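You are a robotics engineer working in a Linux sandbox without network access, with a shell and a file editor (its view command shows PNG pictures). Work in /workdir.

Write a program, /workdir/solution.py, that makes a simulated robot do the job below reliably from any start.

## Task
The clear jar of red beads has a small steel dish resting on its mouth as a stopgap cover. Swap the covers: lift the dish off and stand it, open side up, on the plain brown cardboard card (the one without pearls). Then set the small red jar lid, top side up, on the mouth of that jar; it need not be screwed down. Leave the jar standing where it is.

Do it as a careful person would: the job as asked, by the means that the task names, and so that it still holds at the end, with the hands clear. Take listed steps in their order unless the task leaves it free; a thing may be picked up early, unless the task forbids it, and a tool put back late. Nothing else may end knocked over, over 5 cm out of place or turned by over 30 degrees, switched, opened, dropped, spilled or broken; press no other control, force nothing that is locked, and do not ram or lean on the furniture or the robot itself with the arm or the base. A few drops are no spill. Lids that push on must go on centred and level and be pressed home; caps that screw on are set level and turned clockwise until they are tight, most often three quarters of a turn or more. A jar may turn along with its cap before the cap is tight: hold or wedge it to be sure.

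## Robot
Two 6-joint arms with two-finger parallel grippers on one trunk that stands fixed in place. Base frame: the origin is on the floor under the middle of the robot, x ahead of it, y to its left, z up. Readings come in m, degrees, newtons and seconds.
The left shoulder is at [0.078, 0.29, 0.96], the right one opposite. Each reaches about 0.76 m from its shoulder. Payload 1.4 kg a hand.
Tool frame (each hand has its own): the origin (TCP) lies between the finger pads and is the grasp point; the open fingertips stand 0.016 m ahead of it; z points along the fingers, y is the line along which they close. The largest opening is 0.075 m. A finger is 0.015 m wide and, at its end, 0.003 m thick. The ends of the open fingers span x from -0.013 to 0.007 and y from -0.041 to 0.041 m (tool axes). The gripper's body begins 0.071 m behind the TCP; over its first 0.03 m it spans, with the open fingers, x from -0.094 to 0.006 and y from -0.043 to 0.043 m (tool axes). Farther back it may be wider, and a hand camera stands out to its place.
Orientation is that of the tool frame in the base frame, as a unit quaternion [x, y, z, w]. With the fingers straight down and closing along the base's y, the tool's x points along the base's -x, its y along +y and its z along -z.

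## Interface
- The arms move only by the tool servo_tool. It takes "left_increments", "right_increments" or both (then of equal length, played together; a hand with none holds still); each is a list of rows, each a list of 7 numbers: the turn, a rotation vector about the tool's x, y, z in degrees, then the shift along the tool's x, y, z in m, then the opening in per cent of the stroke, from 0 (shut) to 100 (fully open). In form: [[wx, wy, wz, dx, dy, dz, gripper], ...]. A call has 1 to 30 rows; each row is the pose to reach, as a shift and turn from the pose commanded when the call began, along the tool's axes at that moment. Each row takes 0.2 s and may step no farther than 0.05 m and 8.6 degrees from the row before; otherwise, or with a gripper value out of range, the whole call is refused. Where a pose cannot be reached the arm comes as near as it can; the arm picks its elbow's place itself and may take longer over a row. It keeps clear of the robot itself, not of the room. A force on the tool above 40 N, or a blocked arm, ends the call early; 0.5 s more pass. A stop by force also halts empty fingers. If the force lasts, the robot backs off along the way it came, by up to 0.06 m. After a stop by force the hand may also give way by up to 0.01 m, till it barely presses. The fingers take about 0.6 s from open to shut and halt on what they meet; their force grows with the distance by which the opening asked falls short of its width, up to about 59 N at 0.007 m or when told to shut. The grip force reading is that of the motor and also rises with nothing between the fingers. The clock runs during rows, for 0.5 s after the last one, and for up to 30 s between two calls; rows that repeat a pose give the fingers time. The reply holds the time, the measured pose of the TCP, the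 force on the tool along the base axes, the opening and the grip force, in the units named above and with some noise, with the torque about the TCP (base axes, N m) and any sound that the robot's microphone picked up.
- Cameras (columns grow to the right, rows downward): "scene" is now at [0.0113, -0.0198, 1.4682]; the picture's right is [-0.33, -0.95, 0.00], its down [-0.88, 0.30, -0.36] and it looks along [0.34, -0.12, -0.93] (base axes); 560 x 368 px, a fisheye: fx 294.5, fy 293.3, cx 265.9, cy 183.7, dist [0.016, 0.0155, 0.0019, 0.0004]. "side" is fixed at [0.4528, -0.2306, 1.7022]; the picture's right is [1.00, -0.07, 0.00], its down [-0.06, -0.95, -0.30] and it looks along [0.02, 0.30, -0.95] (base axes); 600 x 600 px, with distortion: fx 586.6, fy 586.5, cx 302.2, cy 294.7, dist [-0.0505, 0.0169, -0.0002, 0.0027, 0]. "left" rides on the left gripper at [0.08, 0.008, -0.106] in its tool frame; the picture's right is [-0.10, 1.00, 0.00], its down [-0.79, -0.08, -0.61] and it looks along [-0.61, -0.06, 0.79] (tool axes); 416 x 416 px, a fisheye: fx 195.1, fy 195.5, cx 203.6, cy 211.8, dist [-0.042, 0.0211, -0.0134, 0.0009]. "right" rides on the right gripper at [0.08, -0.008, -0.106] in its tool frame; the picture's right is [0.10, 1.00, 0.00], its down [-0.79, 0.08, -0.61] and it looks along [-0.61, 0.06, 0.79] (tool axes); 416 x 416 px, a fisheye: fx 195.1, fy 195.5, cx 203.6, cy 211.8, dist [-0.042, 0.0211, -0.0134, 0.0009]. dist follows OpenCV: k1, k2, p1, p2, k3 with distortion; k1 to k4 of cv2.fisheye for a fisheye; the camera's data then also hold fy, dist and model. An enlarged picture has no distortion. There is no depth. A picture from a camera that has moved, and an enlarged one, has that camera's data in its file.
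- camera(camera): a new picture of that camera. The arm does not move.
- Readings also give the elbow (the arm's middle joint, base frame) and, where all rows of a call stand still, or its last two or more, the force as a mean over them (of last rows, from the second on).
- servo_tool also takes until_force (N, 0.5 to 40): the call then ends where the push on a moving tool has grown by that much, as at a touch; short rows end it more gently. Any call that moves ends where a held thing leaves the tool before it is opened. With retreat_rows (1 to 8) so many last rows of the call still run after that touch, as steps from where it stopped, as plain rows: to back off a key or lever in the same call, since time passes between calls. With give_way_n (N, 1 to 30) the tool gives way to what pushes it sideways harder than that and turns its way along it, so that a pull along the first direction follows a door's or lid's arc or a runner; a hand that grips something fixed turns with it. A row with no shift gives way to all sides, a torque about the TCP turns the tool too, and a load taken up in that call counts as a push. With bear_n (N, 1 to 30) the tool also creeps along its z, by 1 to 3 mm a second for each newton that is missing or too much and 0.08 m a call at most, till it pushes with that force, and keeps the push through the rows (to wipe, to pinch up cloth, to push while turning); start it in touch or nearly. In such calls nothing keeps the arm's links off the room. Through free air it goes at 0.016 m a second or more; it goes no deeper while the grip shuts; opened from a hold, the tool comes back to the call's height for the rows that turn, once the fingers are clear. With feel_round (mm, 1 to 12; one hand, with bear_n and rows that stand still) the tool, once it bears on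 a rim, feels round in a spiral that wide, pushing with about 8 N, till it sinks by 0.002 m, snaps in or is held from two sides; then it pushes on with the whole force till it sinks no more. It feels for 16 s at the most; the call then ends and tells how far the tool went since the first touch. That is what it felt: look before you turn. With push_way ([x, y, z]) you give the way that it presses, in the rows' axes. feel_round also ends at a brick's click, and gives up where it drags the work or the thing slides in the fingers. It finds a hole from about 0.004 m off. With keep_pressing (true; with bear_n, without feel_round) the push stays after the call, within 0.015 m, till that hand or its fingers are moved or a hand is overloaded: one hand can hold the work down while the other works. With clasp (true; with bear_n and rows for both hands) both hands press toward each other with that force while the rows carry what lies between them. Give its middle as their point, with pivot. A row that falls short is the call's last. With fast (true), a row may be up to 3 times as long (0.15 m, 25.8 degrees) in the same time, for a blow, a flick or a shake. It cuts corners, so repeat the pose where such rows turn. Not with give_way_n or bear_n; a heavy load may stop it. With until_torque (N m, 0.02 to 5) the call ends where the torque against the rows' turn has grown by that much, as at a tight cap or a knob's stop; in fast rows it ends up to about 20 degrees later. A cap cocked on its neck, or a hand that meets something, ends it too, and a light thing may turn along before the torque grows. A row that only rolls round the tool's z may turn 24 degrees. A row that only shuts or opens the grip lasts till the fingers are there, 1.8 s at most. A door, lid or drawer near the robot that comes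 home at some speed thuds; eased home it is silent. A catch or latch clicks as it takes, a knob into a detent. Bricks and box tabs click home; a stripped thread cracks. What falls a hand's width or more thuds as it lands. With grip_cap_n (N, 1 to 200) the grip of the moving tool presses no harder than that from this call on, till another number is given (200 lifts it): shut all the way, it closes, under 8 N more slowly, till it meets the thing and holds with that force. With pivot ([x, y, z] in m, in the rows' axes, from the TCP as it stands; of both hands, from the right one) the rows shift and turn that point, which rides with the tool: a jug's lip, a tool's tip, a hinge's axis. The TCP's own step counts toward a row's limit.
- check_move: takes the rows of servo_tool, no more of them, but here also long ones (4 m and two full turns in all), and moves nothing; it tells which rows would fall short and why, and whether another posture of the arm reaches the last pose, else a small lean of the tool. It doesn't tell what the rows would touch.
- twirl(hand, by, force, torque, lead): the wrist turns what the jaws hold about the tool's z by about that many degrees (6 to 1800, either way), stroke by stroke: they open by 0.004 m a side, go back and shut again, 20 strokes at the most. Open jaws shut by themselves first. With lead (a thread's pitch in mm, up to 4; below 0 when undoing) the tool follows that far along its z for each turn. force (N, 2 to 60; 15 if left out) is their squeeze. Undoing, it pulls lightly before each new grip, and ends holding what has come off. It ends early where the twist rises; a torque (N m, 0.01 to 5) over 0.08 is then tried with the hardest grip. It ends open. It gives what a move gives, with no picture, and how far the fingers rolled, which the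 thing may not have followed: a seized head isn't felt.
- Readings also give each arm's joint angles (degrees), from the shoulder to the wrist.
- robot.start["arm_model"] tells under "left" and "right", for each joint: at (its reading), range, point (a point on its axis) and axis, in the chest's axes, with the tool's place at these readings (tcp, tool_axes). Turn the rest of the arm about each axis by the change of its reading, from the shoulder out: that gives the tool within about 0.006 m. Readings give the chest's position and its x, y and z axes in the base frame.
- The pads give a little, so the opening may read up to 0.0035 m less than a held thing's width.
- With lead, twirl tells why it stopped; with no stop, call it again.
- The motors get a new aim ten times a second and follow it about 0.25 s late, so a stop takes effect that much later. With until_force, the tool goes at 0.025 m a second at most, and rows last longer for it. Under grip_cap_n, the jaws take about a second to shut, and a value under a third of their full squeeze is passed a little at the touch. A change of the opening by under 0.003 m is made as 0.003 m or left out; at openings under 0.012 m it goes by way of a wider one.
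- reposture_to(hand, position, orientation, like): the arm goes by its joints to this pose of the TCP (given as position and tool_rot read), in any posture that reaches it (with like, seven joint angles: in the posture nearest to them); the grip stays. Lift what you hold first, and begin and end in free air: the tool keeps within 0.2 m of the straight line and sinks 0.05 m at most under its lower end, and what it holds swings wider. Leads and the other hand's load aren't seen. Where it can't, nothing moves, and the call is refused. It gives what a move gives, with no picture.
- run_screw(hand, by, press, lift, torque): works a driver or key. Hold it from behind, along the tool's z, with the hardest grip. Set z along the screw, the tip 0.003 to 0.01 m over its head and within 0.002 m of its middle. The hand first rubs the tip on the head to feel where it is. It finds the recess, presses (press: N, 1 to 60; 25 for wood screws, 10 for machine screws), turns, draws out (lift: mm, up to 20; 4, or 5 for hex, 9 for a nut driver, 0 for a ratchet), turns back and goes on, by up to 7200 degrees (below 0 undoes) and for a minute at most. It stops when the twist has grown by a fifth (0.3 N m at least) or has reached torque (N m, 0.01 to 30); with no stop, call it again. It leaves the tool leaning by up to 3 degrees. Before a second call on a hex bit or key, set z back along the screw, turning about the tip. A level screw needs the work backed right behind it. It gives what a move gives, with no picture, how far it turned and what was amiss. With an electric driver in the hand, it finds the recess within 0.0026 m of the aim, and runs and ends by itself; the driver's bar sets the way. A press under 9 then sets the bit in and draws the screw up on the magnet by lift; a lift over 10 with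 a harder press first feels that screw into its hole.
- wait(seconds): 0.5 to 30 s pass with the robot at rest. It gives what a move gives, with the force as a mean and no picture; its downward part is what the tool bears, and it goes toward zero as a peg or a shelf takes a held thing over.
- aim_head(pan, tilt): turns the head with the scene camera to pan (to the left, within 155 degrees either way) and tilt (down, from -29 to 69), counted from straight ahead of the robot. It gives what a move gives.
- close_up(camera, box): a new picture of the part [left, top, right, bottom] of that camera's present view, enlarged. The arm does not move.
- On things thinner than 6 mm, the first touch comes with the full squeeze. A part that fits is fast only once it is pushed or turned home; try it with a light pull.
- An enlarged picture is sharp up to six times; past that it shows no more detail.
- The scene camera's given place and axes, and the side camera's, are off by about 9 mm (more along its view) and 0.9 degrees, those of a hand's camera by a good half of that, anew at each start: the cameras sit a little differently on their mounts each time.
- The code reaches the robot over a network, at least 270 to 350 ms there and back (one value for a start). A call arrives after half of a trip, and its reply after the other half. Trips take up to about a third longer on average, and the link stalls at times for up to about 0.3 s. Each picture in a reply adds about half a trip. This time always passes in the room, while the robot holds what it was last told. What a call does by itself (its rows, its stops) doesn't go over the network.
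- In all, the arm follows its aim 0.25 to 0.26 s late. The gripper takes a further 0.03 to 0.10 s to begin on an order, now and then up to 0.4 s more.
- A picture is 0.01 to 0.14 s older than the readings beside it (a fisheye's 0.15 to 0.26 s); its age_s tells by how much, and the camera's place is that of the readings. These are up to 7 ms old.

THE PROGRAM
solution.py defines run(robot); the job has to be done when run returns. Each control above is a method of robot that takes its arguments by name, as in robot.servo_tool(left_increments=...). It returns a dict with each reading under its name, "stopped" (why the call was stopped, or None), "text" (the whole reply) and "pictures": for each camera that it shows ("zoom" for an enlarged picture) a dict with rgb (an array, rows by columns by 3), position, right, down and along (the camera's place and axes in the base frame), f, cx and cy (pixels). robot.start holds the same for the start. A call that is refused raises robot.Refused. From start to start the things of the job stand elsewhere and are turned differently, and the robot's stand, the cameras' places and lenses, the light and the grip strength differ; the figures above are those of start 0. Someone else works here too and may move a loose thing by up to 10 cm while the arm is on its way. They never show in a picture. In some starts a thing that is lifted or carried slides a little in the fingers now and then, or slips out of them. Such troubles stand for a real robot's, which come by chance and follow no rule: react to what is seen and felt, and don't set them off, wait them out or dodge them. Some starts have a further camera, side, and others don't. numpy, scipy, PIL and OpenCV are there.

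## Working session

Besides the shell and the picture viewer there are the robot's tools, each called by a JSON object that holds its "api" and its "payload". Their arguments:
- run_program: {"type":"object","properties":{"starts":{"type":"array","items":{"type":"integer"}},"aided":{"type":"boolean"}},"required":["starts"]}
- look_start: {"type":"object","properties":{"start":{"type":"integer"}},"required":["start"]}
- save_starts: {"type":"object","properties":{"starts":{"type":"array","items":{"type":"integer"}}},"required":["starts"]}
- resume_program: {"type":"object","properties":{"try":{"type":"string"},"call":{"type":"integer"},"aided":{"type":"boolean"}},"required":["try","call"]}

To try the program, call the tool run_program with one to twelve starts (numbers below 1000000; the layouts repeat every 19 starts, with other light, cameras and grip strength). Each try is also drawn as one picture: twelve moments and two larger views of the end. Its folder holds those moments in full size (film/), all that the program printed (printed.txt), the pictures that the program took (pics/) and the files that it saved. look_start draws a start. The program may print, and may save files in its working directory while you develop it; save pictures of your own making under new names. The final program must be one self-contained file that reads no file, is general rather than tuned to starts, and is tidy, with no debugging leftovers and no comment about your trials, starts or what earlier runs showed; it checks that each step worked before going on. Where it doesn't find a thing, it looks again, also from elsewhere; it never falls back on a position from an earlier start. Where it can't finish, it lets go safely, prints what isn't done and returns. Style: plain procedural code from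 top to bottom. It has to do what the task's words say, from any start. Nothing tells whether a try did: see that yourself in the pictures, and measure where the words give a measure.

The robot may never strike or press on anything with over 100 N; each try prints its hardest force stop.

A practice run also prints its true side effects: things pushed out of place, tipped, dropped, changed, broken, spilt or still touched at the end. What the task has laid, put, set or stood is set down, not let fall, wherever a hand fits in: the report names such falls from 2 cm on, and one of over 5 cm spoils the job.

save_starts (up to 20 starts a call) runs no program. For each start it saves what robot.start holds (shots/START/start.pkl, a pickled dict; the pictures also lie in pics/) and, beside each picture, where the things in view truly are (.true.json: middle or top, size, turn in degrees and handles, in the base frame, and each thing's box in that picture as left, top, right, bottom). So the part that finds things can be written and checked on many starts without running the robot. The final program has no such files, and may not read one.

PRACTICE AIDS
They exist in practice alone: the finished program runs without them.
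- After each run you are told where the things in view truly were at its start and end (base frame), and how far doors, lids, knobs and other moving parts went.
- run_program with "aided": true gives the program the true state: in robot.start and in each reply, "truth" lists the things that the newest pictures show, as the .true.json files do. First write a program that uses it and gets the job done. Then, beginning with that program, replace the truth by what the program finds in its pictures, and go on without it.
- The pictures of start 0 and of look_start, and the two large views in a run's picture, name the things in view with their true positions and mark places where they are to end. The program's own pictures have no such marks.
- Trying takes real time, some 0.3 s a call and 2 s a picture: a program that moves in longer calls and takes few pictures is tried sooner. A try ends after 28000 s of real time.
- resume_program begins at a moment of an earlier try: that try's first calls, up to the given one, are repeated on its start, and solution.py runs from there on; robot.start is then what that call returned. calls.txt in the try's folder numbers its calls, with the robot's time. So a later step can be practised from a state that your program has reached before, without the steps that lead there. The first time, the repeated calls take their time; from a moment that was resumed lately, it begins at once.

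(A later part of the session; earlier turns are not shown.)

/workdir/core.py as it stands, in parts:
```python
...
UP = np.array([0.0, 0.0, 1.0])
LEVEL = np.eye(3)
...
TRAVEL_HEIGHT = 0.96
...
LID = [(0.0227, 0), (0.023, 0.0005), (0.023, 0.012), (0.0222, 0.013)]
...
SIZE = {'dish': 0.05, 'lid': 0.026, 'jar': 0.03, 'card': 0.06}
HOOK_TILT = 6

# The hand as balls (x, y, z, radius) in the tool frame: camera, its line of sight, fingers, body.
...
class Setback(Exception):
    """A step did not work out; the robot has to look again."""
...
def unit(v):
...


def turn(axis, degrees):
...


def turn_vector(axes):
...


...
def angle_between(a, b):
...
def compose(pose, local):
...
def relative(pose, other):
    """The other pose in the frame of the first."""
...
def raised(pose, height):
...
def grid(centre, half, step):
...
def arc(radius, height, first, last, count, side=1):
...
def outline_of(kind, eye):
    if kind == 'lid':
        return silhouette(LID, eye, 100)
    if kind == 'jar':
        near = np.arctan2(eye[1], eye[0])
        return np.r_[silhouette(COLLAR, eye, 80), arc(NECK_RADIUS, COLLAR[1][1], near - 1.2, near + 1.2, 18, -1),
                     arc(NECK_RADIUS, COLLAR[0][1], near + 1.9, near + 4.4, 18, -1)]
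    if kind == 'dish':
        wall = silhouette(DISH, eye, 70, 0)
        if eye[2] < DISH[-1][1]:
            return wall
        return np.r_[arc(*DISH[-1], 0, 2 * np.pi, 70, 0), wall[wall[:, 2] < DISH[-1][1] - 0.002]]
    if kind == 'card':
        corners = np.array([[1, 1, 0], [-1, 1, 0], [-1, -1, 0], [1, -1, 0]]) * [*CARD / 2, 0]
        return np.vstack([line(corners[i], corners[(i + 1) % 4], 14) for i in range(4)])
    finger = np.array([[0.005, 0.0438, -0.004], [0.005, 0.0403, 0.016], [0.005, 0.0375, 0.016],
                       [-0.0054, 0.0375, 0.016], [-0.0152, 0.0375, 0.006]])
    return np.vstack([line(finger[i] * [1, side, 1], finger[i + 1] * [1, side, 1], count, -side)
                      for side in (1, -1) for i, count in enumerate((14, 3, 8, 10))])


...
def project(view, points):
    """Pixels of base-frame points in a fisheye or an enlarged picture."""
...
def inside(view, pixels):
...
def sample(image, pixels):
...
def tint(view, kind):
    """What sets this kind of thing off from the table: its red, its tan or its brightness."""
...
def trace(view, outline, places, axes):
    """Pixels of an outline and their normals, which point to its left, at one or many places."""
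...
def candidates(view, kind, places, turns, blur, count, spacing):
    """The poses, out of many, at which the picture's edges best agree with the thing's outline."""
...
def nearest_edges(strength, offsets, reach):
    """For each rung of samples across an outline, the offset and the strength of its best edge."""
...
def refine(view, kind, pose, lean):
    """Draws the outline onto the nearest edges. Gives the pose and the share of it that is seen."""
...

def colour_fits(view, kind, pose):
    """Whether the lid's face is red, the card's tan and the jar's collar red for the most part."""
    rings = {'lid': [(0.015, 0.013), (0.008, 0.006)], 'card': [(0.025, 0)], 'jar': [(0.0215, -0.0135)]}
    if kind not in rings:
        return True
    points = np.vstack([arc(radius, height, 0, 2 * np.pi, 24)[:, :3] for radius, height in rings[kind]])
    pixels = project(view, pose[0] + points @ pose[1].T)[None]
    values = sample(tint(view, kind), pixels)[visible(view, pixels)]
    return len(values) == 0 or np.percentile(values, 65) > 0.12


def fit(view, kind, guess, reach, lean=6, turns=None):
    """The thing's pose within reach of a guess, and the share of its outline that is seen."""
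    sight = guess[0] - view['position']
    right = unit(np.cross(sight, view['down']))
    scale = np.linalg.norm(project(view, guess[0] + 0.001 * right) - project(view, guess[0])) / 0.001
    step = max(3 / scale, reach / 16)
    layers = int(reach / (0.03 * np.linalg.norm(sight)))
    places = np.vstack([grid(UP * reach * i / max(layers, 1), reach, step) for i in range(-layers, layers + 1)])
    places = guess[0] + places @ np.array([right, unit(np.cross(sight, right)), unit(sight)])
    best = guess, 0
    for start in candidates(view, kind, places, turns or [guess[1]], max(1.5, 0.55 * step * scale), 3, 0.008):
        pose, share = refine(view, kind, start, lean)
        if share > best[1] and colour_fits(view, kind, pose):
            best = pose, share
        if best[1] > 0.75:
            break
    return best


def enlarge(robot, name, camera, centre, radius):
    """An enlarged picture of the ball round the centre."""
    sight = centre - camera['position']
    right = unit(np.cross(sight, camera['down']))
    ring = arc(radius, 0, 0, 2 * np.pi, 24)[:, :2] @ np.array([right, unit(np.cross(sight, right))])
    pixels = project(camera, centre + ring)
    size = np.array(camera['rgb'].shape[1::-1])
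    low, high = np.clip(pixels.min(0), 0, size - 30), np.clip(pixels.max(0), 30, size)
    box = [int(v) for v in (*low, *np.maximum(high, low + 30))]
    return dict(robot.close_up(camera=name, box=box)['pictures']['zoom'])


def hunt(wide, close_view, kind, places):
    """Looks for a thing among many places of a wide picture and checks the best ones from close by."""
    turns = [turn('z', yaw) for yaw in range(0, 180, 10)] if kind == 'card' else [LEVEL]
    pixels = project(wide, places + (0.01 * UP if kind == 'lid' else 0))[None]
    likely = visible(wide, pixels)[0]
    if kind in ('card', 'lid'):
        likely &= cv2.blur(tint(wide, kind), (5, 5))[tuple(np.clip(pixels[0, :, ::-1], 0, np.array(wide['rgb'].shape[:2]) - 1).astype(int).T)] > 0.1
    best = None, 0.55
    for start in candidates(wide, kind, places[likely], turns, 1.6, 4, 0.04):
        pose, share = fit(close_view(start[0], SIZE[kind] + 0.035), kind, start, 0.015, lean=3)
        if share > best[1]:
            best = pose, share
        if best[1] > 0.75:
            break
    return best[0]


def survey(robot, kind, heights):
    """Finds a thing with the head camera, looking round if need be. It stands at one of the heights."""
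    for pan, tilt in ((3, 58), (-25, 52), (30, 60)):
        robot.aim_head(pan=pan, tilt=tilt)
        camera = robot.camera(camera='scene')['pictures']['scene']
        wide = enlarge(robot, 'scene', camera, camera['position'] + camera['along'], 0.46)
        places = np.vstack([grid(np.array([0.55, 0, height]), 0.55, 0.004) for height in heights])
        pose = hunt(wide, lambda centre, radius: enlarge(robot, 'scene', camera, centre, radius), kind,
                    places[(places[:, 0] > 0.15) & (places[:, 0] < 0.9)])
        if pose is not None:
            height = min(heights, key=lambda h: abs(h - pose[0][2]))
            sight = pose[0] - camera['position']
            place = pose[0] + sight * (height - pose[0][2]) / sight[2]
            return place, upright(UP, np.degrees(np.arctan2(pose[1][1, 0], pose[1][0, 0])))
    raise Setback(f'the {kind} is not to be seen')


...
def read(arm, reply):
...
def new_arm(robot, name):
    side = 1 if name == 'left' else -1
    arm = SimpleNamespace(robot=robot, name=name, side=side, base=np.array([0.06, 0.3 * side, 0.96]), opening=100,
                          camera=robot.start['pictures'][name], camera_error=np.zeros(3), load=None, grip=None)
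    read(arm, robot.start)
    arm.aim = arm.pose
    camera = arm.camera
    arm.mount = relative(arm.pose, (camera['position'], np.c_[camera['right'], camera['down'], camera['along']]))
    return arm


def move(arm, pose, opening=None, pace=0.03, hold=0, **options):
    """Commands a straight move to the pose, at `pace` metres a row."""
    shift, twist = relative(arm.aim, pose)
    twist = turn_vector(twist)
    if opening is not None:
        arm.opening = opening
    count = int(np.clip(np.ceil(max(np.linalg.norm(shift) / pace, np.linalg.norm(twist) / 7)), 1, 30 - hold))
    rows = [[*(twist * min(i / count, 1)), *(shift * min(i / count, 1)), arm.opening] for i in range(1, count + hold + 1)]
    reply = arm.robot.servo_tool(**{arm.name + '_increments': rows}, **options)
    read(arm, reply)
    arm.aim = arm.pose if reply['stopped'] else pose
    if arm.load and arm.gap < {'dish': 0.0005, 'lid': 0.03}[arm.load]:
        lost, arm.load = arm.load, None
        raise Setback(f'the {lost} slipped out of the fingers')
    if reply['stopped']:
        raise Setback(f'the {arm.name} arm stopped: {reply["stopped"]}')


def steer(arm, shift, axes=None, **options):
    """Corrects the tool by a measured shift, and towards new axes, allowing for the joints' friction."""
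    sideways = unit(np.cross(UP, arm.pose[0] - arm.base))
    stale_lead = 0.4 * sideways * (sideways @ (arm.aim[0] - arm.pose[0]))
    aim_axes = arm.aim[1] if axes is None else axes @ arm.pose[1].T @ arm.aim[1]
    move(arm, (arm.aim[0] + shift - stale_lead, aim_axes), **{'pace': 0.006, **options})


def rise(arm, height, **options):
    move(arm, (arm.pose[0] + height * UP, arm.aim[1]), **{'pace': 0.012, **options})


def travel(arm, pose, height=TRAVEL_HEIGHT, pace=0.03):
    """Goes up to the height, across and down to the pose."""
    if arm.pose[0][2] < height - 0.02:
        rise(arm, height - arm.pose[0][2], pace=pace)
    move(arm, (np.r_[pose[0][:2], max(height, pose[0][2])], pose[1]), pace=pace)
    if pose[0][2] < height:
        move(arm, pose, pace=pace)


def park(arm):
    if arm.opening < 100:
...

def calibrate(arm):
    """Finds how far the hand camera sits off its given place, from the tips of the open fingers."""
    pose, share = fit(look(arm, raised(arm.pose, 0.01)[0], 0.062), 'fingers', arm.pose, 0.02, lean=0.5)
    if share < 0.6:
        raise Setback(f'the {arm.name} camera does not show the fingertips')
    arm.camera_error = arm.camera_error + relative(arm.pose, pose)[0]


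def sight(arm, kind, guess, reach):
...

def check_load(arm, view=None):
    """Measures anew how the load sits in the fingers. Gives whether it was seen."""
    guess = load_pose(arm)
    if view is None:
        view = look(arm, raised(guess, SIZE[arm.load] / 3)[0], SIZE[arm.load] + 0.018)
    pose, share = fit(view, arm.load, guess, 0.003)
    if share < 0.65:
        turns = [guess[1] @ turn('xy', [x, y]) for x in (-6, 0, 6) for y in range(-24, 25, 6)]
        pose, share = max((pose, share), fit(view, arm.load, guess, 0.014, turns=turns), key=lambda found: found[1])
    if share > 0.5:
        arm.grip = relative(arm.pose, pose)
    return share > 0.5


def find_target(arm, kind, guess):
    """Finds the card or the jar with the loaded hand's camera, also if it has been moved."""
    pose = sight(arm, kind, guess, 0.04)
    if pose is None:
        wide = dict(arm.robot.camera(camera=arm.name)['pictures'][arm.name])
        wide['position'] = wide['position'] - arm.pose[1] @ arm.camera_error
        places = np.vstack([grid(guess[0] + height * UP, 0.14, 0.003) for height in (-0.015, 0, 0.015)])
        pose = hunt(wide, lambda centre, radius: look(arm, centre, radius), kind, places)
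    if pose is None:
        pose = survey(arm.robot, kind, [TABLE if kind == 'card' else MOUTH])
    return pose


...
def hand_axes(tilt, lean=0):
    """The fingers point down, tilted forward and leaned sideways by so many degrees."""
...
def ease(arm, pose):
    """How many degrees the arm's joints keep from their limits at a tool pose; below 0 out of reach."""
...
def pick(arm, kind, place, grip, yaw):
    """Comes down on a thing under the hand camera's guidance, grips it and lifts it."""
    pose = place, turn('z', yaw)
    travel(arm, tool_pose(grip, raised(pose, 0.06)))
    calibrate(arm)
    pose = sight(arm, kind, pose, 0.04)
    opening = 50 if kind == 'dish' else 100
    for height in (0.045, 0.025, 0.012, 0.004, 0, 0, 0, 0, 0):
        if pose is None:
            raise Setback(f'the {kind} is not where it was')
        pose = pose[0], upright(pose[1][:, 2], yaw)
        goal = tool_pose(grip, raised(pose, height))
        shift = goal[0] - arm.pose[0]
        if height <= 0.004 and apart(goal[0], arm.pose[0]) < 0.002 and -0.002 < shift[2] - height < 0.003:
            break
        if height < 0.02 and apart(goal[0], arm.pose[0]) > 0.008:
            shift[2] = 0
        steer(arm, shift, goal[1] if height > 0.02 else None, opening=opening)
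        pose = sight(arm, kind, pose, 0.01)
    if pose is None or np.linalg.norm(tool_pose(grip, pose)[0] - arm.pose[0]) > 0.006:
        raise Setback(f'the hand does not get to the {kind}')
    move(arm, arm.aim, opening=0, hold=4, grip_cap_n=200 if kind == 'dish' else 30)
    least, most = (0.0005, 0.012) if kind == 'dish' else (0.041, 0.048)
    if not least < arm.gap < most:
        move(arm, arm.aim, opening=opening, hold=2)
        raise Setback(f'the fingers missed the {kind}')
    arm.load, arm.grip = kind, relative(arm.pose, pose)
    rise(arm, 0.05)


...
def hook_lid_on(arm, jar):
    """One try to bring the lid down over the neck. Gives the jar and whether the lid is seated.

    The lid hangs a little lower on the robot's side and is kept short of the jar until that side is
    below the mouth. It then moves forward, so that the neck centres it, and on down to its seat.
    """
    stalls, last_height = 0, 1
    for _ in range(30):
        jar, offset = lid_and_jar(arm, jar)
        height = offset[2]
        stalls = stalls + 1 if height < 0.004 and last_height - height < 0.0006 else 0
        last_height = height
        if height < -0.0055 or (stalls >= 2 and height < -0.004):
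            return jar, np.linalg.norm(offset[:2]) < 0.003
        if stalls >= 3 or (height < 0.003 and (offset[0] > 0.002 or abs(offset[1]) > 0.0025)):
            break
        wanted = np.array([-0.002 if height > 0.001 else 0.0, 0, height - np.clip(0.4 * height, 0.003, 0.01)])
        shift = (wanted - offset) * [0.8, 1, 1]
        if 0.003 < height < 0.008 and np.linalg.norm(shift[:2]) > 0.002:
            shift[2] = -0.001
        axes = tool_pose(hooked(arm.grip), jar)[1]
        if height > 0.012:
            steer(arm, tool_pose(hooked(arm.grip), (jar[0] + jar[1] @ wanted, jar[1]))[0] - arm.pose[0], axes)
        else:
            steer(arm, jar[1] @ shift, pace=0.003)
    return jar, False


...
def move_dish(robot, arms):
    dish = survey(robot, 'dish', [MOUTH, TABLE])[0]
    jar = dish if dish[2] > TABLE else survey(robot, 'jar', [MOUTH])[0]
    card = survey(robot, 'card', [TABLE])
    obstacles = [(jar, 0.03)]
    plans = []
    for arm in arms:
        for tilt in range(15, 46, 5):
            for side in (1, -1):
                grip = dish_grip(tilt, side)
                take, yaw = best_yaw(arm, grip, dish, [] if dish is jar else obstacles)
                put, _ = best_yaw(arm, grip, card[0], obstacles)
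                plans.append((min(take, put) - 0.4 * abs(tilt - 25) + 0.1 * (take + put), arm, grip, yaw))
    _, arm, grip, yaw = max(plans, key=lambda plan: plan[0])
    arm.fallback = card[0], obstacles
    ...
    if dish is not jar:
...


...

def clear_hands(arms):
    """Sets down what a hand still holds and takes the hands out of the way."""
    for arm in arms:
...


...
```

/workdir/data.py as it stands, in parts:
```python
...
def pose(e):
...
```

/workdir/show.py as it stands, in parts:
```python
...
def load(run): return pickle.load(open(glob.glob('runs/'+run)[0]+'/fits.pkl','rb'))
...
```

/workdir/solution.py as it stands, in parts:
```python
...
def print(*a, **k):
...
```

```bash
cd /workdir; python show.py 4 400 010_start0:22,24 010_start10:27 010_start13:43 010_start6:45,43 010_start13:'calibrate' ; grep -h 'fingers share' runs/0{09,10}*/notes.txt | sed 's/  */ /g' | cut -c1-110 | awk '{print $6,$7,$(NF-6),$(NF-5),$(NF-4),$(NF-3)}' | tr '\n' ';'
cat core.py > solution.py; cat >> solution.py <<'E'

np.set_printoptions(precision=1, suppress=True)
class R:
    def __init__(s,r): s.r=r;s.start=r.start;s.Refused=r.Refused
    def servo_tool(s,**k):
        s.last=s.r.servo_tool(**k);return s.last
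def run(robot):
    r=R(robot);arm=new_arm(r,'right')
    A=turn('z',10)@hand_axes(47)
    for i,p in enumerate(([.6,-.2,1.0],[.66,-.2,1.0],[.68,-.2,1.0],[.70,-.2,1.0],[.76,-.2,1.0],[.6,-.2,1.0])):
        move(arm,(np.array(p),A));print(p,'ease %.0f'%ease(arm,arm.aim),(arm.aim[0]-arm.pose[0])*1000,turn_vector(arm.aim[1]@arm.pose[1].T),r.last['right_joint angles'][3])
        if i in(0,4): print([l for l in r.last['text'].split('\n') if not l.startswith(('left','right_','chest'))],list(r.last) if i==0 else '')
E
```

```text
10
share 0.94 [-10.9 10.1 6.4] tilt;share 0.99 moved [-4.3 -3.2 -1.1];share 1.00 moved [-3.2 8.4 3.2];share 0.96 moved [-6.4 -4. -0.3];share 0.97 [-0.8 -4.7 -1.6] tilt;share 0.66 moved [-13.6 -3.8 4.3];share 0.50 [ 0.2 -0. 8.5];share 0.54 [-6.9 -3.2 -4.7] tilt;share 0.54 moved [-6.7 -4.6 4.1];share 1.00 moved [-3.4 7.2 1.5];share 0.94 -2.3 16. ] tilt;share 1.00 -4.8 2.1 -20.3] tilt;share 0.97 1.8 -1.4 18.1] tilt;share 0.97 0.4 -11.8] tilt [;share 1.00 [-1.5 -3.3 -0.3] tilt;share 0.90 [12.8 -1.7 -2. ];share 0.96 moved [-9.1 -8. -2.8];share 0.97 moved [-0.5 0.8 0.1];share 0.97 [0. 1. 1.7] tilt;share 0.97 4.1 -1.1 2.8] tilt;share 0.89 [-0.7 -0.2 -0.4] tilt;share 1.00 7.8 6. ] tilt;share 1.00 [ 5.8 3.9 -0.5];share 1.00 [ 0.6 -0.4 -0.7];share 0.97 moved [-3.6 1.1 -5.3];share 1.00 [ 0. 0.5 -0.4];
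```

View /workdir/pics/m.png

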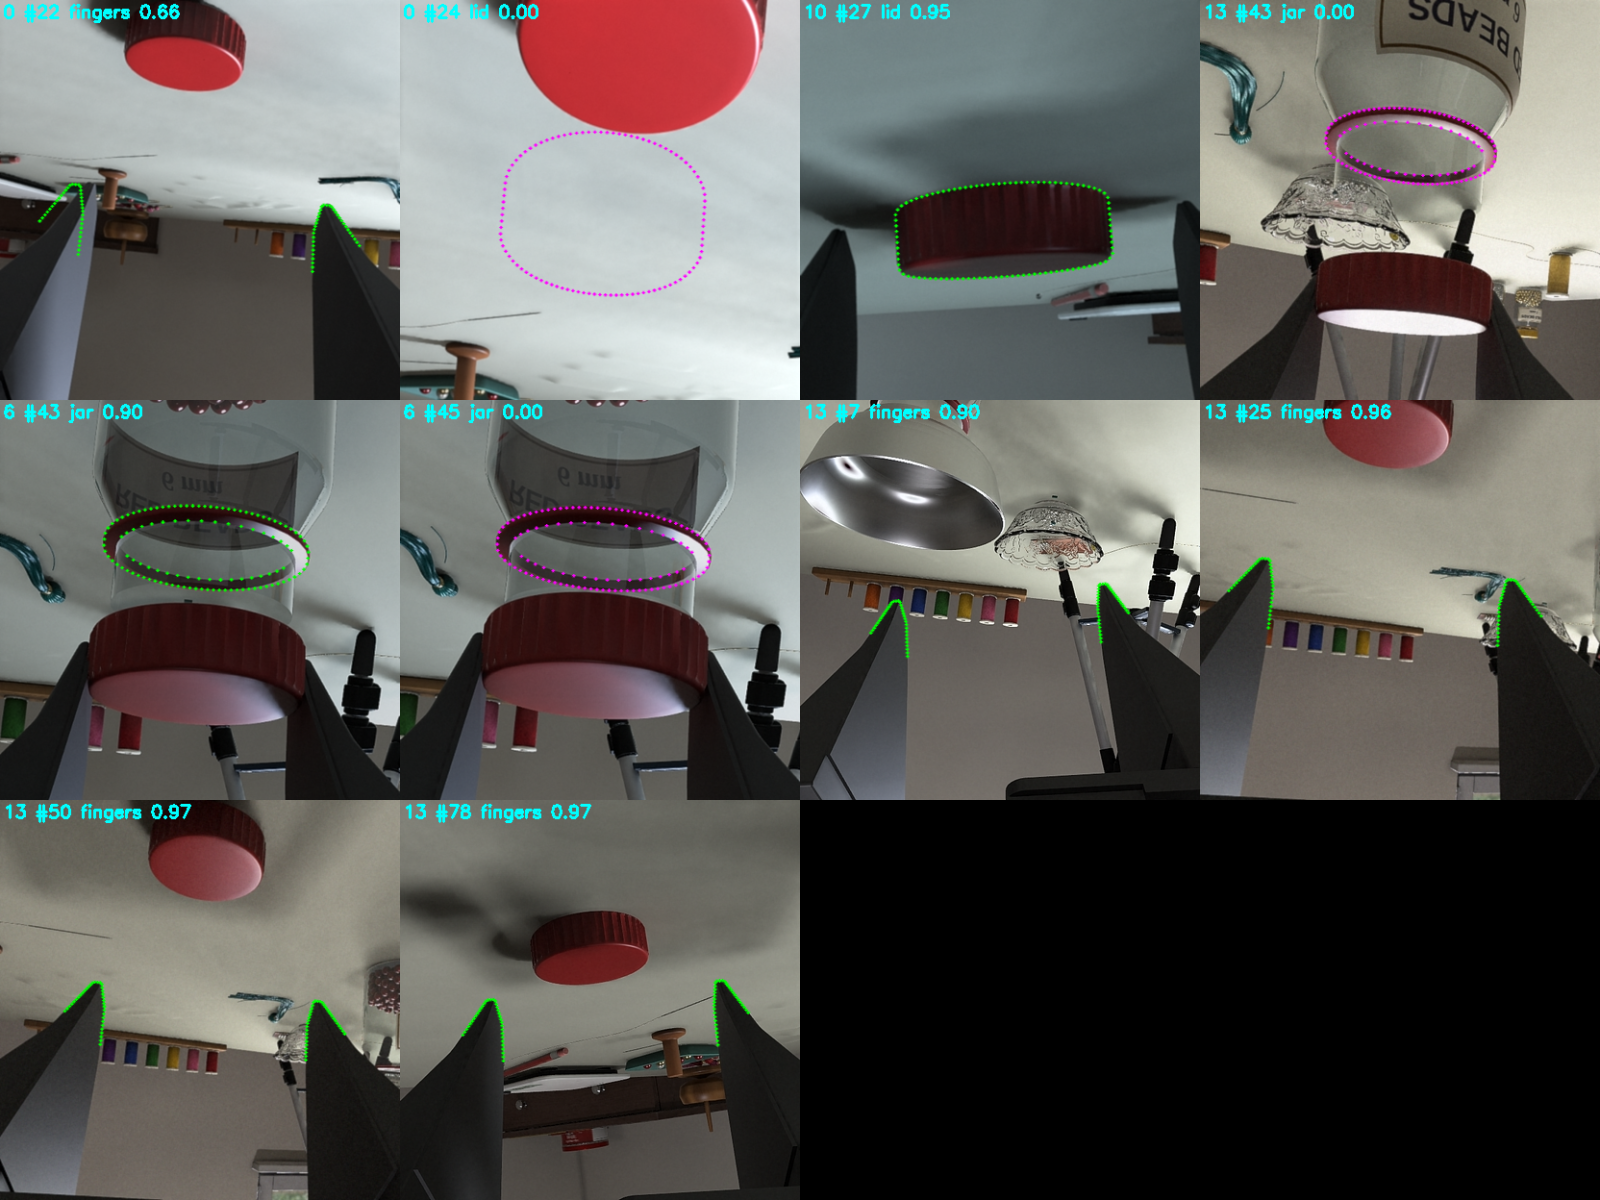

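{"api": "run_program", "payload": {"starts": [13], "aided": true}}

```text
start 13: the program ran to its end; ended at 10 s after 6 calls; force stops 0; side effects: none; picture: runs/011_start13/film.png
truly, at the start (base frame, m): steel dish middle [0.654, 0.031, 0.865], turned -100.0 degrees; plain winding card middle [0.52, 0.148, 0.761], turned 132.0 degrees; jar lid middle [0.6, -0.149, 0.766], turned -90.0 degrees; red bead jar middle [0.654, 0.031, 0.804], turned -100.0 degrees
truly, at the end (base frame, m): steel dish middle [0.654, 0.031, 0.865], turned -100.0 degrees; plain winding card middle [0.52, 0.148, 0.761], turned 132.0 degrees; jar lid middle [0.6, -0.149, 0.766], turned -90.0 degrees; red bead jar middle [0.654, 0.031, 0.804], turned -100.0 degrees; beading thread middle [0.711, -0.325, 0.76]; needle stand middle [0.78, -0.27, 0.781], turned -90.0 degrees; pencil middle [0.725, -0.43, 0.764], turned -84.0 degrees; tassel floss middle [0.796, 0.001, 0.761]; tassel floss middle [0.797, 0.001, 0.762]; tassel floss middle [0.797, 0.003, 0.763]; tassel floss middle [0.802, -0.003, 0.763]; tassel floss middle [0.8, 0.0, 0.763]; tassel floss middle [0.799, 0.002, 0.763]; tassel floss middle [0.807, -0.006, 0.762]; tassel floss middle [0.803, 0.002, 0.763]; tassel floss middle [0.805, -0.001, 0.763]
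[0.6, -0.2, 1.0] ease 43 [4.  2.9 2.4] [-0.1 -0.3  0.3] 74.0
['time: 2.8', "right joints allow a turn about the tool's z of: [120.0, -120.0]", 'head pan, tilt: [-7.6, 55.8]'] ['stopped', 'text', 'time', 'left_position', 'left_tool_rot', 'left_force', 'left_ft_torque', 'left_finger_gap', 'left_gripper_force', 'left_joint angles', 'left_elbow', 'right_position', 'right_tool_rot', 'right_force', 'right_ft_torque', 'right_finger_gap', 'right_gripper_force', 'right_joint angles', 'right_elbow', "right joints allow a turn about the tool's z of", 'chest position', 'chest axes', 'head pan, tilt', 'truth', 'pictures']
[0.66, -0.2, 1.0] ease 12 [-1.  -2.6 -5.3] [-0.4  0.7  0.4] 40.5
[0.68, -0.2, 1.0] ease -17 [ 4.2 -2.5  0.5] [-0.3 -0.2  0.2] 18.1
[0.7, -0.2, 1.0] ease -32 [23.9 -2.5 -2.9] [-0.3  0.3  0.4] 17.3
[0.76, -0.2, 1.0] ease -77 [83.9 -2.9 -3.9] [-0.4  0.4  0.4] 15.8
['time: 7.5', 'right hand out of reach, approached as far as the arm can: row 1 (row 1: the arm is stretched; short by 0.018 m and 0.0 degrees)', "right joints allow a turn about the tool's z of: [120.0, -120.0]", 'head pan, tilt: [-7.6, 55.8]'] 
[0.6, -0.2, 1.0] ease 43 [80.4  0.4  1. ] [ 0.1 -0.5 -0.2] 96.8
```

```bash
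cd /workdir; grep -B1 'fingers share' runs/010_start10/notes.txt | sed 's/  */ /g' | cut -c1-130; grep PICK runs/010_start10/notes.txt | head -4;  python show.py 4 400 010_start10:'calibrate'; python - <<'E'
import pickle,numpy as np
np.set_printoptions(precision=4,suppress=True)
for e in pickle.load(open('runs/010_start10/fits.pkl','rb')):
    if e['kind']=='fingers':
        v=e['view'];p,A=e['guess'];q,B=e['pose'];print(e['call'],'cam in tool',(v['position']-p)@A,'cam in fingers',(v['position']-q)@B,v['along']@A,v.get('age_s'))
E
```

```text
12 move travel l at [534.9 94.8 943.9] by [ -0.9 -0.3 -19.3] lead [ 0.4 -2.7 -3.2] gap 75.0
13 fit 4 calibrate<pick fingers share 1.00 at [531.5 102. 945.4] moved [-3.4 7.2 1.5] tilt [30.1 -8.3]
--
57 move travel l at [609. 19.2 837.7] by [ -10.8 0.5 -160.4] lead [ 26.5 -19.7 -0.6] gap 74.7
58 fit 22 calibrate<pick fingers share 0.94 at [614.6 16.9 853.7] moved [ 5.6 -2.3 16. ] tilt [ 35.1 -16.6]
--
90 move travel l at [598. 3.4 858.7] by [ -9.2 3.2 -151.7] lead [ 37.5 -3.9 -21.6] gap 74.7
91 fit 37 calibrate<pick fingers share 1.00 at [593.2 5.5 838.4] moved [ -4.8 2.1 -20.3] tilt [ 35.8 -16.5]
--
123 move travel l at [556.2 -31.8 878. ] by [ -10.5 2.1 -166.9] lead [ 79.3 31.3 -40.9] gap 74.7
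124 fit 52 calibrate<pick fingers share 0.97 at [558. -33.2 896.1] moved [ 1.8 -1.4 18.1] tilt [ 35.5 -16.4]
--
156 move travel l at [460.5 -87.5 949.8] by [ -7. -7.3 -147.5] lead [ 175. 87. -112.7] gap 74.7
157 fit 67 calibrate<pick fingers share 0.97 at [459.5 -87.1 938. ] moved [ -1. 0.4 -11.8] tilt [ 36.7 -16. ]
--
192 move travel r at [569. -71.6 848.8] by [ -7. -1.4 -114.4] lead [ 68.2 65. -10.4] gap 75.0
193 fit 85 calibrate<pick fingers share 1.00 at [567.5 -74.9 848.5] moved [-1.5 -3.3 -0.3] tilt [26.1 15. ]
10 PICK dish left [566.3 123.9 848. ] yaw -39 tilt 33 grip [17.8 34.9 38.8] ease 52
26 PICKED [18.  34.7 39.2]
55 PICK lid left [641.3  -3.5 760. ] yaw -28 tilt 47 grip [ 8.   0.  16.5] ease 26
88 PICK lid left [641.3  -3.5 760. ] yaw -28 tilt 47 grip [ 8.   0.  16.5] ease 26
6
13 cam in tool [ 0.0795  0.0067 -0.1057] cam in fingers [ 0.0737  0.003  -0.1015] [-0.6077 -0.0592  0.792 ] 0.186
58 cam in tool [ 0.0628  0.0031 -0.1065] cam in fingers [ 0.0777  0.0029 -0.0991] [-0.6383 -0.0585  0.7675] 0.211
91 cam in tool [ 0.0915  0.0029 -0.0909] cam in fingers [ 0.0738  0.0029 -0.1019] [-0.6065 -0.0587  0.7929] 0.208
124 cam in tool [ 0.0625  0.0025 -0.1117] cam in fingers [ 0.0762  0.003  -0.1002] [-0.6269 -0.0597  0.7767] 0.189
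157 cam in tool [ 0.0838  0.0035 -0.0936] cam in fingers [ 0.0749  0.0031 -0.1013] [-0.6146 -0.0604  0.7865] 0.199
193 cam in tool [ 0.0797 -0.0082 -0.1056] cam in fingers [ 0.0772 -0.0062 -0.1043] [-0.6099  0.0601  0.7902] 0.215
```

View /workdir/pics/m.png

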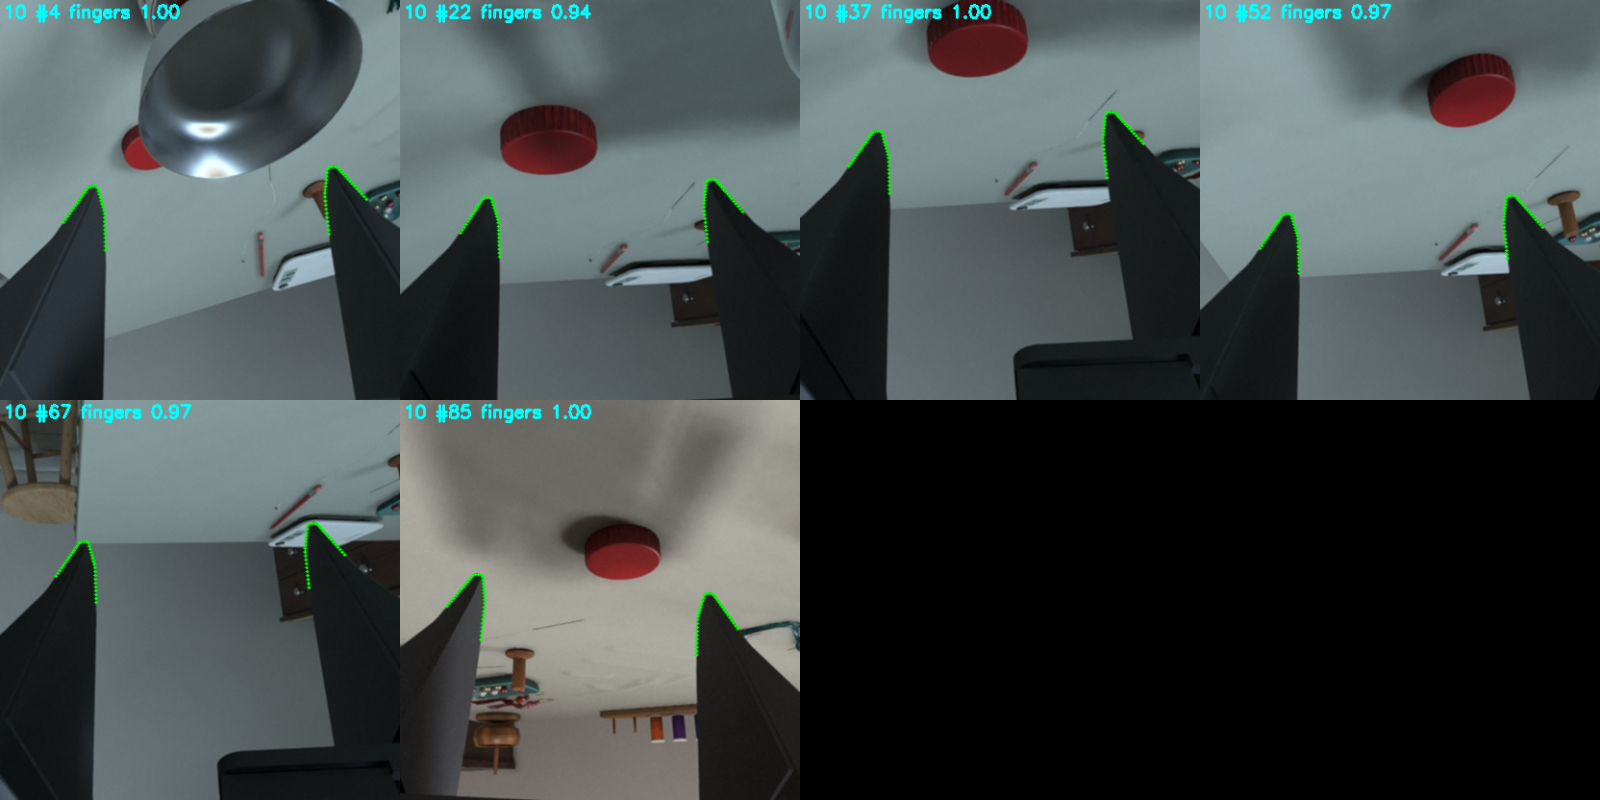

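```bash
cd /workdir; awk '$1>=176' runs/010_start13/notes.txt | grep 'OFFSET\|move \|PICK' | sed 's/  */ /g' | cut -c1-105 | tail -32; for s in 18 6 7; do grep OFFSET runs/010_start$s/notes.txt | tail -7 | sed 's/  */ /g'| cut -d']' -f1 | cut -d'[' -f2 | tr '\n' '|'; echo; done
```

```text
194 PICKED [ 8.6 -1.9 15.4]
195 move rise l at [ 556.2 -132.9 904.3] by [-1.8 2.5 80.3] lead [ 1.8 -2.5 9.7] gap 44.2
196 move travel l at [622.8 39.8 905.5] by [ 66.6 172.7 1.2] lead [ 4.5 -2. 8.5] gap 44.2
199 OFFSET [-28.7 -3.8 29.6] lid tilt [-2.1 -2.8] jar [-0.9 4.4] grip [ 8.1 -0.6 15.1]
200 move steer l at [646.6 34.5 906.4] by [23.8 -5.3 0.9] lead [ 6. -4.2 -1.9] gap 44.2
201 OFFSET [-2.8 1.9 30.9] lid tilt [-6.5 -1.2] jar [-0.9 4.5] grip [ 8.5 -0.5 16.1]
202 move steer l at [648.7 30.8 901.4] by [ 2.1 -3.7 -5. ] lead [ 4.5 -2.6 -6.7] gap 44.2
203 OFFSET [ 0.3 -0.5 26.1] lid tilt [-7. -0.] jar [-0.7 4.5] grip [ 8.8 -0.4 15.2]
204 move steer l at [647.7 30.4 895.5] by [-1. -0.4 -5.9] lead [ 4.1 -1.5 -10.8] gap 44.2
205 OFFSET [-1. -1. 20.1] lid tilt [-6.2 0.2] jar [-0.9 4.6] grip [ 8.9 0.1 15.1]
206 move steer l at [648.1 31.5 885.2] by [ 0.4 1.1 -10.3] lead [ 3.3 -2.1 -8.6] gap 44.2
207 OFFSET [-1.4 -0.2 9.8] lid tilt [-5.5 0.2] jar [-1. 4.6] grip [ 8.7 -0.1 15.4]
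208 move steer l at [649.1 30.9 883.9] by [ 1. -0.6 -1.3] lead [ 2. -1.3 -11.2] gap 44.2
209 OFFSET [-0.3 -0. 8.6] lid tilt [-5.8 0.2] jar [-1. 4.6] grip [ 9. -0.1 15.1]
210 move steer l at [648. 31.4 879.4] by [-1.1 0.5 -4.5] lead [ 2. -1.3 -10.3] gap 44.2
211 OFFSET [-1.7 0. 4.3] lid tilt [-5.6 0.2] jar [-1.1 4.6] grip [ 8.5 -0.3 15. ]
212 move steer l at [648.1 31.3 877. ] by [ 0.1 -0.1 -2.4] lead [ 1.8 -1.3 -10.9] gap 44.2
213 OFFSET [-2. 0.1 0.3] lid tilt [-5.5 0.3] jar [-1.2 4.6] grip [ 9.9 -0.2 15.5]
214 move steer l at [647.8 31.3 873.3] by [-0.3 0. -3.7] lead [ 3.7 -2.1 -10. ] gap 44.2
215 OFFSET [-2.1 0.2 -2.1] lid tilt [-5.4 0.2] jar [-1.3 4.7] grip [ 8.8 -0.2 15.5]
216 move steer l at [648.3 31.4 870.2] by [ 0.5 0.1 -3.1] lead [ 4.8 -3.2 -9.8] gap 44.2
217 OFFSET [-1.3 0.2 -4.9] lid tilt [-6.3 0.1] jar [-0.3 4.4] grip [ 8.6 -0.3 15.2]
218 move steer l at [650.6 30.1 870. ] by [ 2.3 -1.3 -0.2] lead [ 3.5 -2.4 -12.6] gap 44.2
219 OFFSET [-2.2 0.4 -4.8] lid tilt [-6.3 -0.1] jar [-0.8 4.7] grip [ 8.6 -0.1 15.3]
220 move steer l at [654.1 27.8 870. ] by [ 3.5 -2.3 0. ] lead [ 1.5 -1.1 -15.5] gap 44.2
221 OFFSET [-2.3 0.4 -4.7] lid tilt [-6.6 0. ] jar [-0.9 4.8] grip [ 8.7 -0.2 15.6]
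222 move release l at [652.5 28.6 868.7] by [-1.6 0.8 -1.3] lead [ 3.1 -1.9 -8.2] gap 67.2
223 move rise l at [647.2 31.1 914.1] by [-5.3 2.5 45.4] lead [ 5.3 -2.5 14.6] gap 67.2
224 move release l at [647.4 31.3 914.5] by [0.2 0.2 0.4] lead [ 5.1 -2.7 14.2] gap 75.0
226 move rise l at [643.3 31.7 945. ] by [-4.1 0.4 30.5] lead [ 4.1 -0.4 15. ] gap 75.0
227 move travel l at [ 217.6 420.3 1028. ] by [-425.7 388.6 83. ] lead [ 2.4 -0.3 2. ] gap 75.0
228 move travel r at [ 220.9 -420.6 1031.7] by [ 0.7 -0.6 2. ] lead [-0.9 0.6 -1.7] gap 75.0
-1.1 1.3 12.7|-1.4 0.6 7.8|-2.8 0.2 3.2|-2.4 -0. 0.7| 1.5 0.2 -4.5|-0.2 0. -4.8|-1.9 -0. -4.5|
-2.3 -0.3 6.6|-2.8 -0.2 3.6|-1.6 -0.1 1. |-0.1 -0.1 -1. |-0.1 0.2 -4.7|-0.1 0.1 -4.7|-0.1 0.1 -4.7|
-2.3 -0.5 6. |-2. -0.5 3. |-1.4 -0.4 -0.7|-0.1 -0.1 -4.2| 0.4 0. -4.8| 0.6 0. -5. | 0.8 0. -5.1|
```

```bash
cd /workdir; cat > ed.py <<'E'
def edit(pairs,f='core.py'):
    s=open(f).read()
    for a,b in pairs:
        assert s.count(a)==1,(s.count(a),a)
        s=s.replace(a,b)
    open(f,'w').write(s)
def func(name,new,f='core.py'):
    s=open(f).read();a=s.index('\ndef '+name+'(')+1;b=s.find('\n\n\n',a)
    if b<0: b=len(s)
    open(f,'w').write(s[:a]+new.strip('\n')+s[b:] if new else s[:a]+s[b+3:])
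E
python - <<'E'
from ed import *
func('move','''
def move(arm, pose, opening=None, pace=0.03, hold=0, **options):
    """Commands a straight move to the pose, or as near as the arm reaches, at `pace` metres a row."""
    for _ in range(40):
        if joints(arm, pose)[1] > 8:
            break
        pose = pose[0] - 0.003 * unit((pose[0] - arm.base) * [1, 1, 0]), pose[1]
    shift, twist = relative(arm.aim, pose)
    twist = turn_vector(twist)
    if opening is not None:
        arm.opening = opening
    count = int(np.clip(np.ceil(max(np.linalg.norm(shift) / pace, np.linalg.norm(twist) / 7)), 1, 30 - hold))
    shares = np.minimum(np.arange(1, count + hold + 1) / count, 1)
    rows = [[*(twist * share), *(shift * share), arm.opening] for share in shares]
    reply = arm.robot.servo_tool(**{arm.name + '_increments': rows}, **options)
    read(arm, reply)
    arm.aim = arm.pose if reply['stopped'] or 'out of reach' in reply['text'] else pose
    if arm.load and arm.gap < GRIP_WIDTH[arm.load][0]:
        lost, arm.load = arm.load, None
        raise Setback(f'the {lost} slipped out of the fingers')
    if reply['stopped']:
        raise Setback(f'the {arm.name} arm stopped: {reply["stopped"]}')
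''')
func('steer','''
def steer(arm, shift, axes=None, **options):
    """Corrects the tool by a measured shift, and towards new axes, allowing for the joints' friction."""
    lead = arm.aim[0] - arm.pose[0]
    if np.linalg.norm(lead) > 0.028:
        raise Setback(f'the {arm.name} hand is held up by something')
    sideways = unit(np.cross(UP, arm.pose[0] - arm.base))
    aim_axes = arm.aim[1] if axes is None else axes @ arm.pose[1].T @ arm.aim[1]
    move(arm, (arm.aim[0] + shift - 0.4 * (lead @ sideways) * sideways, aim_axes), **{'pace': 0.006, **options})
''')
func('travel','''
def travel(arm, pose, height=TRAVEL_HEIGHT, pace=0.03):
    """Goes up to the height, across and down to the pose, and comes to rest there."""
    if arm.pose[0][2] < height - 0.02:
        rise(arm, height - arm.pose[0][2], pace=pace)
    if pose[0][2] < height:
        move(arm, (np.r_[pose[0][:2], height], pose[1]), pace=pace)
        pace = 0.015
    move(arm, pose, pace=pace, hold=2)
''')
func('look','''
def hand_view(arm, picture):
    """A hand camera's picture with the camera's place put right. The tool's pose is taken from it, too."""
    axes = np.c_[picture['right'], picture['down'], picture['along']] @ arm.mount[1].T
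    arm.pose = picture['position'] - axes @ arm.mount[0], axes
    return dict(picture, position=picture['position'] - axes @ arm.camera_error)


def look(arm, centre, radius):
    place, axes = compose(arm.pose, (arm.mount[0] - arm.camera_error, arm.mount[1]))
    camera = dict(arm.camera, position=place, right=axes[:, 0], down=axes[:, 1], along=axes[:, 2])
    return hand_view(arm, enlarge(arm.robot, arm.name, camera, centre, radius))
''')
func('calibrate','''
def calibrate(arm):
    """Finds how far the hand camera sits off its given place, from the tips of the open fingers."""
    view = look(arm, raised(arm.pose, 0.01)[0], 0.062)
    pose, share = fit(view, 'fingers', arm.pose, 0.02, lean=0.5)
    if share > max(0.7, arm.calibration):
        arm.camera_error, arm.calibration = arm.camera_error + relative(arm.pose, pose)[0], share
''')
func('ease','''
def joints(arm, pose):
    """The arm's angles at a tool pose: shoulder, elbow (below 0 out of reach), wrist's nod, swing and roll."""
    place, axes = pose
    upper, fore = 0.2637, 0.2523
    wrist = place - axes @ [0.044, 0, 0.166] - arm.base
    outward = unit(wrist * [1, 1, 0])
    sideways = np.cross(UP, outward)
    pitch = np.arctan2(axes[:, 2] @ outward, -axes[2, 2])
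    far, high = wrist @ outward - 0.074 * np.sin(pitch) - 0.02, wrist[2] + 0.074 * np.cos(pitch)
    stretch = (far ** 2 + high ** 2 - upper ** 2 - fore ** 2) / (2 * upper * fore)
    elbow = np.arccos(max(stretch, -1)) if stretch < 1 else 1 - stretch
    shoulder = np.arctan2(far, high) - np.arctan2(fore * np.sin(elbow), upper + fore * np.cos(elbow))
    swing = np.arcsin(axes[:, 2] @ sideways)
    roll = angle_between(unit(sideways - np.sin(swing) * axes[:, 2]), axes[:, 1])
    return (*np.degrees([shoulder, elbow, np.pi - pitch - shoulder - elbow, swing]), roll)


def ease(arm, pose):
    """How far the arm's joints keep from their limits at a tool pose; below 0 it can't be held."""
    shoulder, elbow, nod, swing, roll = joints(arm, pose)
    return min(elbow - 12, 2 * (160 - elbow), 2 * (88 - abs(nod)), 2 * (70 - abs(swing)), 118 - roll, 2 * (shoulder + 60))
''')
func('colour_fits','''
def colour_fits(view, kind, pose):
    """Whether lid and collar are red, and the card is tan, at least where there is no glare."""
    rings = {'lid': [(0.018, 0.013), (0.018, 0.004)], 'card': [(0.025, 0)], 'jar': [(0.0215, -0.014)]}
    if kind not in rings:
        return True
    points = np.vstack([arc(radius, height, 0, 2 * np.pi, 24)[:, :3] for radius, height in rings[kind]])
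    pixels = project(view, pose[0] + points @ pose[1].T)[None]
    return np.percentile(sample(tint(view, kind), pixels), 75) > 0.08
''')
func('hunt','''
def hunt(wide, close_view, kind, places):
    """Looks for a thing among many places of a wide picture and checks the best ones from close by."""
    turns = [turn('z', yaw) for yaw in range(0, 180, 10)] if kind == 'card' else [LEVEL]
    pixels = project(wide, places + 0.004 * UP)
    likely = inside(wide, pixels)
    if kind in ('card', 'lid'):
        columns, rows = pixels[likely].astype(int).T
        likely[likely] = cv2.blur(tint(wide, kind), (5, 5))[rows, columns] > 0.1
    best = None, 0.6
    for start in candidates(wide, kind, places[likely], turns, 1.6, 5, 0.04):
        view = close_view(start[0], SIZE[kind] + 0.035)
        pose, share = fit(view, kind, start, 0.02, lean=3)
        if share > best[1] and colour_fits(view, kind, pose):
            best = pose, share
        if best[1] > 0.75:
            break
    return best[0]
''')
edit([("if share > best[1] and colour_fits(view, kind, pose):\n            best = pose, share\n        if best[1] > 0.75:\n            break\n    return best\n","if share > best[1]:\n            best = pose, share\n        if best[1] > (0.9 if kind == 'fingers' else 0.75):\n            break\n    return best\n"),
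("HOOK_TILT = 6\n","GRIP_WIDTH = {'dish': (0.0005, 0.012), 'lid': (0.036, 0.048)}\nHOOK_TILT = 6\n"),
("    least, most = (0.0005, 0.012) if kind == 'dish' else (0.041, 0.048)\n    if not least < arm.gap < most:","    if not GRIP_WIDTH[kind][0] < arm.gap < GRIP_WIDTH[kind][1]:"),
("camera_error=np.zeros(3), load=None, grip=None)","camera_error=np.zeros(3), calibration=0,\n                          load=None, grip=None)"),
("""        wide = dict(arm.robot.camera(camera=arm.name)['pictures'][arm.name])
        wide['position'] = wide['position'] - arm.pose[1] @ arm.camera_error
""","""        wide = hand_view(arm, arm.robot.camera(camera=arm.name)['pictures'][arm.name])
"""),
("    calibrate(arm)\n    pose = sight","    if arm.calibration < 0.9:\n        calibrate(arm)\n    if not arm.calibration:\n        raise Setback(f'the {arm.name} camera does not show the fingertips')\n    pose = sight"),
("    clear_hands(arms)\n    dish = attempt","    for arm in arms:\n        calibrate(arm)\n    clear_hands(arms)\n    dish = attempt"),
("""        if height < -0.0055 or (stalls >= 2 and height < -0.004):
            return jar, np.linalg.norm(offset[:2]) < 0.003
""","""        if height < -0.004 or (stalls >= 1 and height < -0.003):
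            return jar, np.linalg.norm(offset[:2]) < 0.004
"""),
("        if 0.003 < height < 0.008 and np.linalg.norm(shift[:2]) > 0.002:\n            shift[2] = -0.001\n","        if 0.003 < height < 0.008 and np.linalg.norm(shift[:2]) > 0.002:\n            shift[2] = -0.001\n        if height < -0.003:\n            shift[:2] = 0\n"),
("[0.005, 0.0375, 0.016],\n","[0.005, 0.0375, 0.016],\n"),
("count, -side)\n","count, -side * (i < 2))\n"),
("    return dict(robot.close_up(camera=name, box=box)['pictures']['zoom'])","    return robot.close_up(camera=name, box=box)['pictures']['zoom']"),
("places[(places[:, 0] > 0.15) & (places[:, 0] < 0.9)])","places[(places[:, 0] > 0.15) & (places[:, 0] < 0.85)])"),
("grid(np.array([0.55, 0, height]), 0.55, 0.004)","grid(np.array([0.5, 0, height]), 0.5, 0.004)"),
])
E
cat > t5.py <<'E'
from show import *
import core
np.set_printoptions(precision=1,suppress=True,linewidth=170)
E=[(r,i,e) for r in sorted(glob.glob('runs/*/fits.pkl')) for i,e in enumerate(pickle.load(open(r,'rb')))]
print('fingers',[(e['share'].round(2),round(fit(e['view'],'fingers',e['guess'],.02,lean=.5)[1],2)) for r,i,e in E if e['kind']=='fingers'and 'start10' not in r].__repr__().replace('np.float64',''))
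# lid profile
L=[e for r,i,e in E if e['kind']=='lid' and e['who'].startswith(('check_load','sight')) and e['share']>.7][::4]
print(len(L))
from scipy.optimize import minimize
def res(e):
    v=e['view'];pose,s=refine(v,'lid',e['pose'],6)
    o=outline_of('lid',(v['position']-pose[0])@pose[1]);px,n=trace(v,o,*pose)
    rgb=cv2.GaussianBlur(np.sqrt(v['rgb'].astype(np.float32)/255),(0,0),.7);off=np.arange(-4,4.1,.5)
    m,pk=nearest_edges(np.linalg.norm(np.gradient(sample(rgb,px[:,None]+off[:,None]*n[:,None]),.5,axis=1),axis=2)/2,off,3)
    eye=(v['position']-pose[0])@pose[1];ang=np.degrees(np.abs(np.angle(np.exp(1j*(np.arctan2(o[:,1],o[:,0])-np.arctan2(eye[1],eye[0]))))))
    return np.c_[o[:,2]*1000,ang,-m*np.linalg.norm(eye)/v['f']*1000,pk],s
def table():
    R=[res(e) for e in L];A=np.vstack([r[0] for r in R]);A=A[A[:,3]>.01];print('share',np.mean([r[1] for r in R]))
    for name,w in [('bot%d'%a,(A[:,0]<.6)&(A[:,1]>=a)&(A[:,1]<a+20)) for a in(0,20,40,60)]+[('side%d'%z,(A[:,0]>=z)&(A[:,0]<z+3)) for z in(.6,3,6,9)]+[('top%d'%a,(A[:,0]>=12)&(A[:,1]>=a)&(A[:,1]<a+25)) for a in(80,105,130,155)]:
        print(name,w.sum(),'%.2f+-%.2f'%(np.median(A[w,2]),np.subtract(*np.percentile(A[w,2],[75,25]))/1.35),end='; ')
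    print()
table()
core.LID[:]=[(0.0226,0),(0.0229,0.0008),(0.0229,0.0113),(0.0226,0.0123),(0.0218,0.013)];table()
E
python t5.py
```

```text
fingers [((0.94), (0.94)), ((0.99), (0.99)), ((1.0), (1.0)), ((0.96), (0.94)), ((0.97), (0.97)), ((0.66), (0.8)), ((0.5), (0.89)), ((0.54), (0.73)), ((0.54), (0.84)), ((0.9), (0.91)), ((0.96), (0.96)), ((0.97), (0.97)), ((0.97), (0.97)), ((0.97), (0.97)), ((0.89), (0.89)), ((1.0), (1.0)), ((1.0), (1.0)), ((1.0), (1.0)), ((0.97), (0.97)), ((1.0), (1.0))]
53
share 0.8975471698113208
bot0 726 0.01+-0.04; bot20 626 -0.00+-0.05; bot40 459 -0.02+-0.07; bot60 333 -0.05+-0.13; side0 238 0.15+-0.20; side3 247 0.15+-0.24; side6 229 0.20+-0.24; side9 213 0.06+-0.26; top80 397 -0.09+-0.18; top105 474 -0.01+-0.06; top130 614 -0.00+-0.04; top155 696 0.00+-0.04; 
share 0.9177358490566038
bot0 734 0.02+-0.05; bot20 627 0.00+-0.05; bot40 456 -0.04+-0.07; bot60 201 -0.05+-0.12; side0 395 0.04+-0.15; side3 240 0.11+-0.17; side6 240 0.10+-0.18; side9 319 -0.02+-0.24; top80 301 -0.03+-0.11; top105 488 -0.00+-0.06; top130 612 -0.00+-0.04; top155 685 0.00+-0.03; 
```

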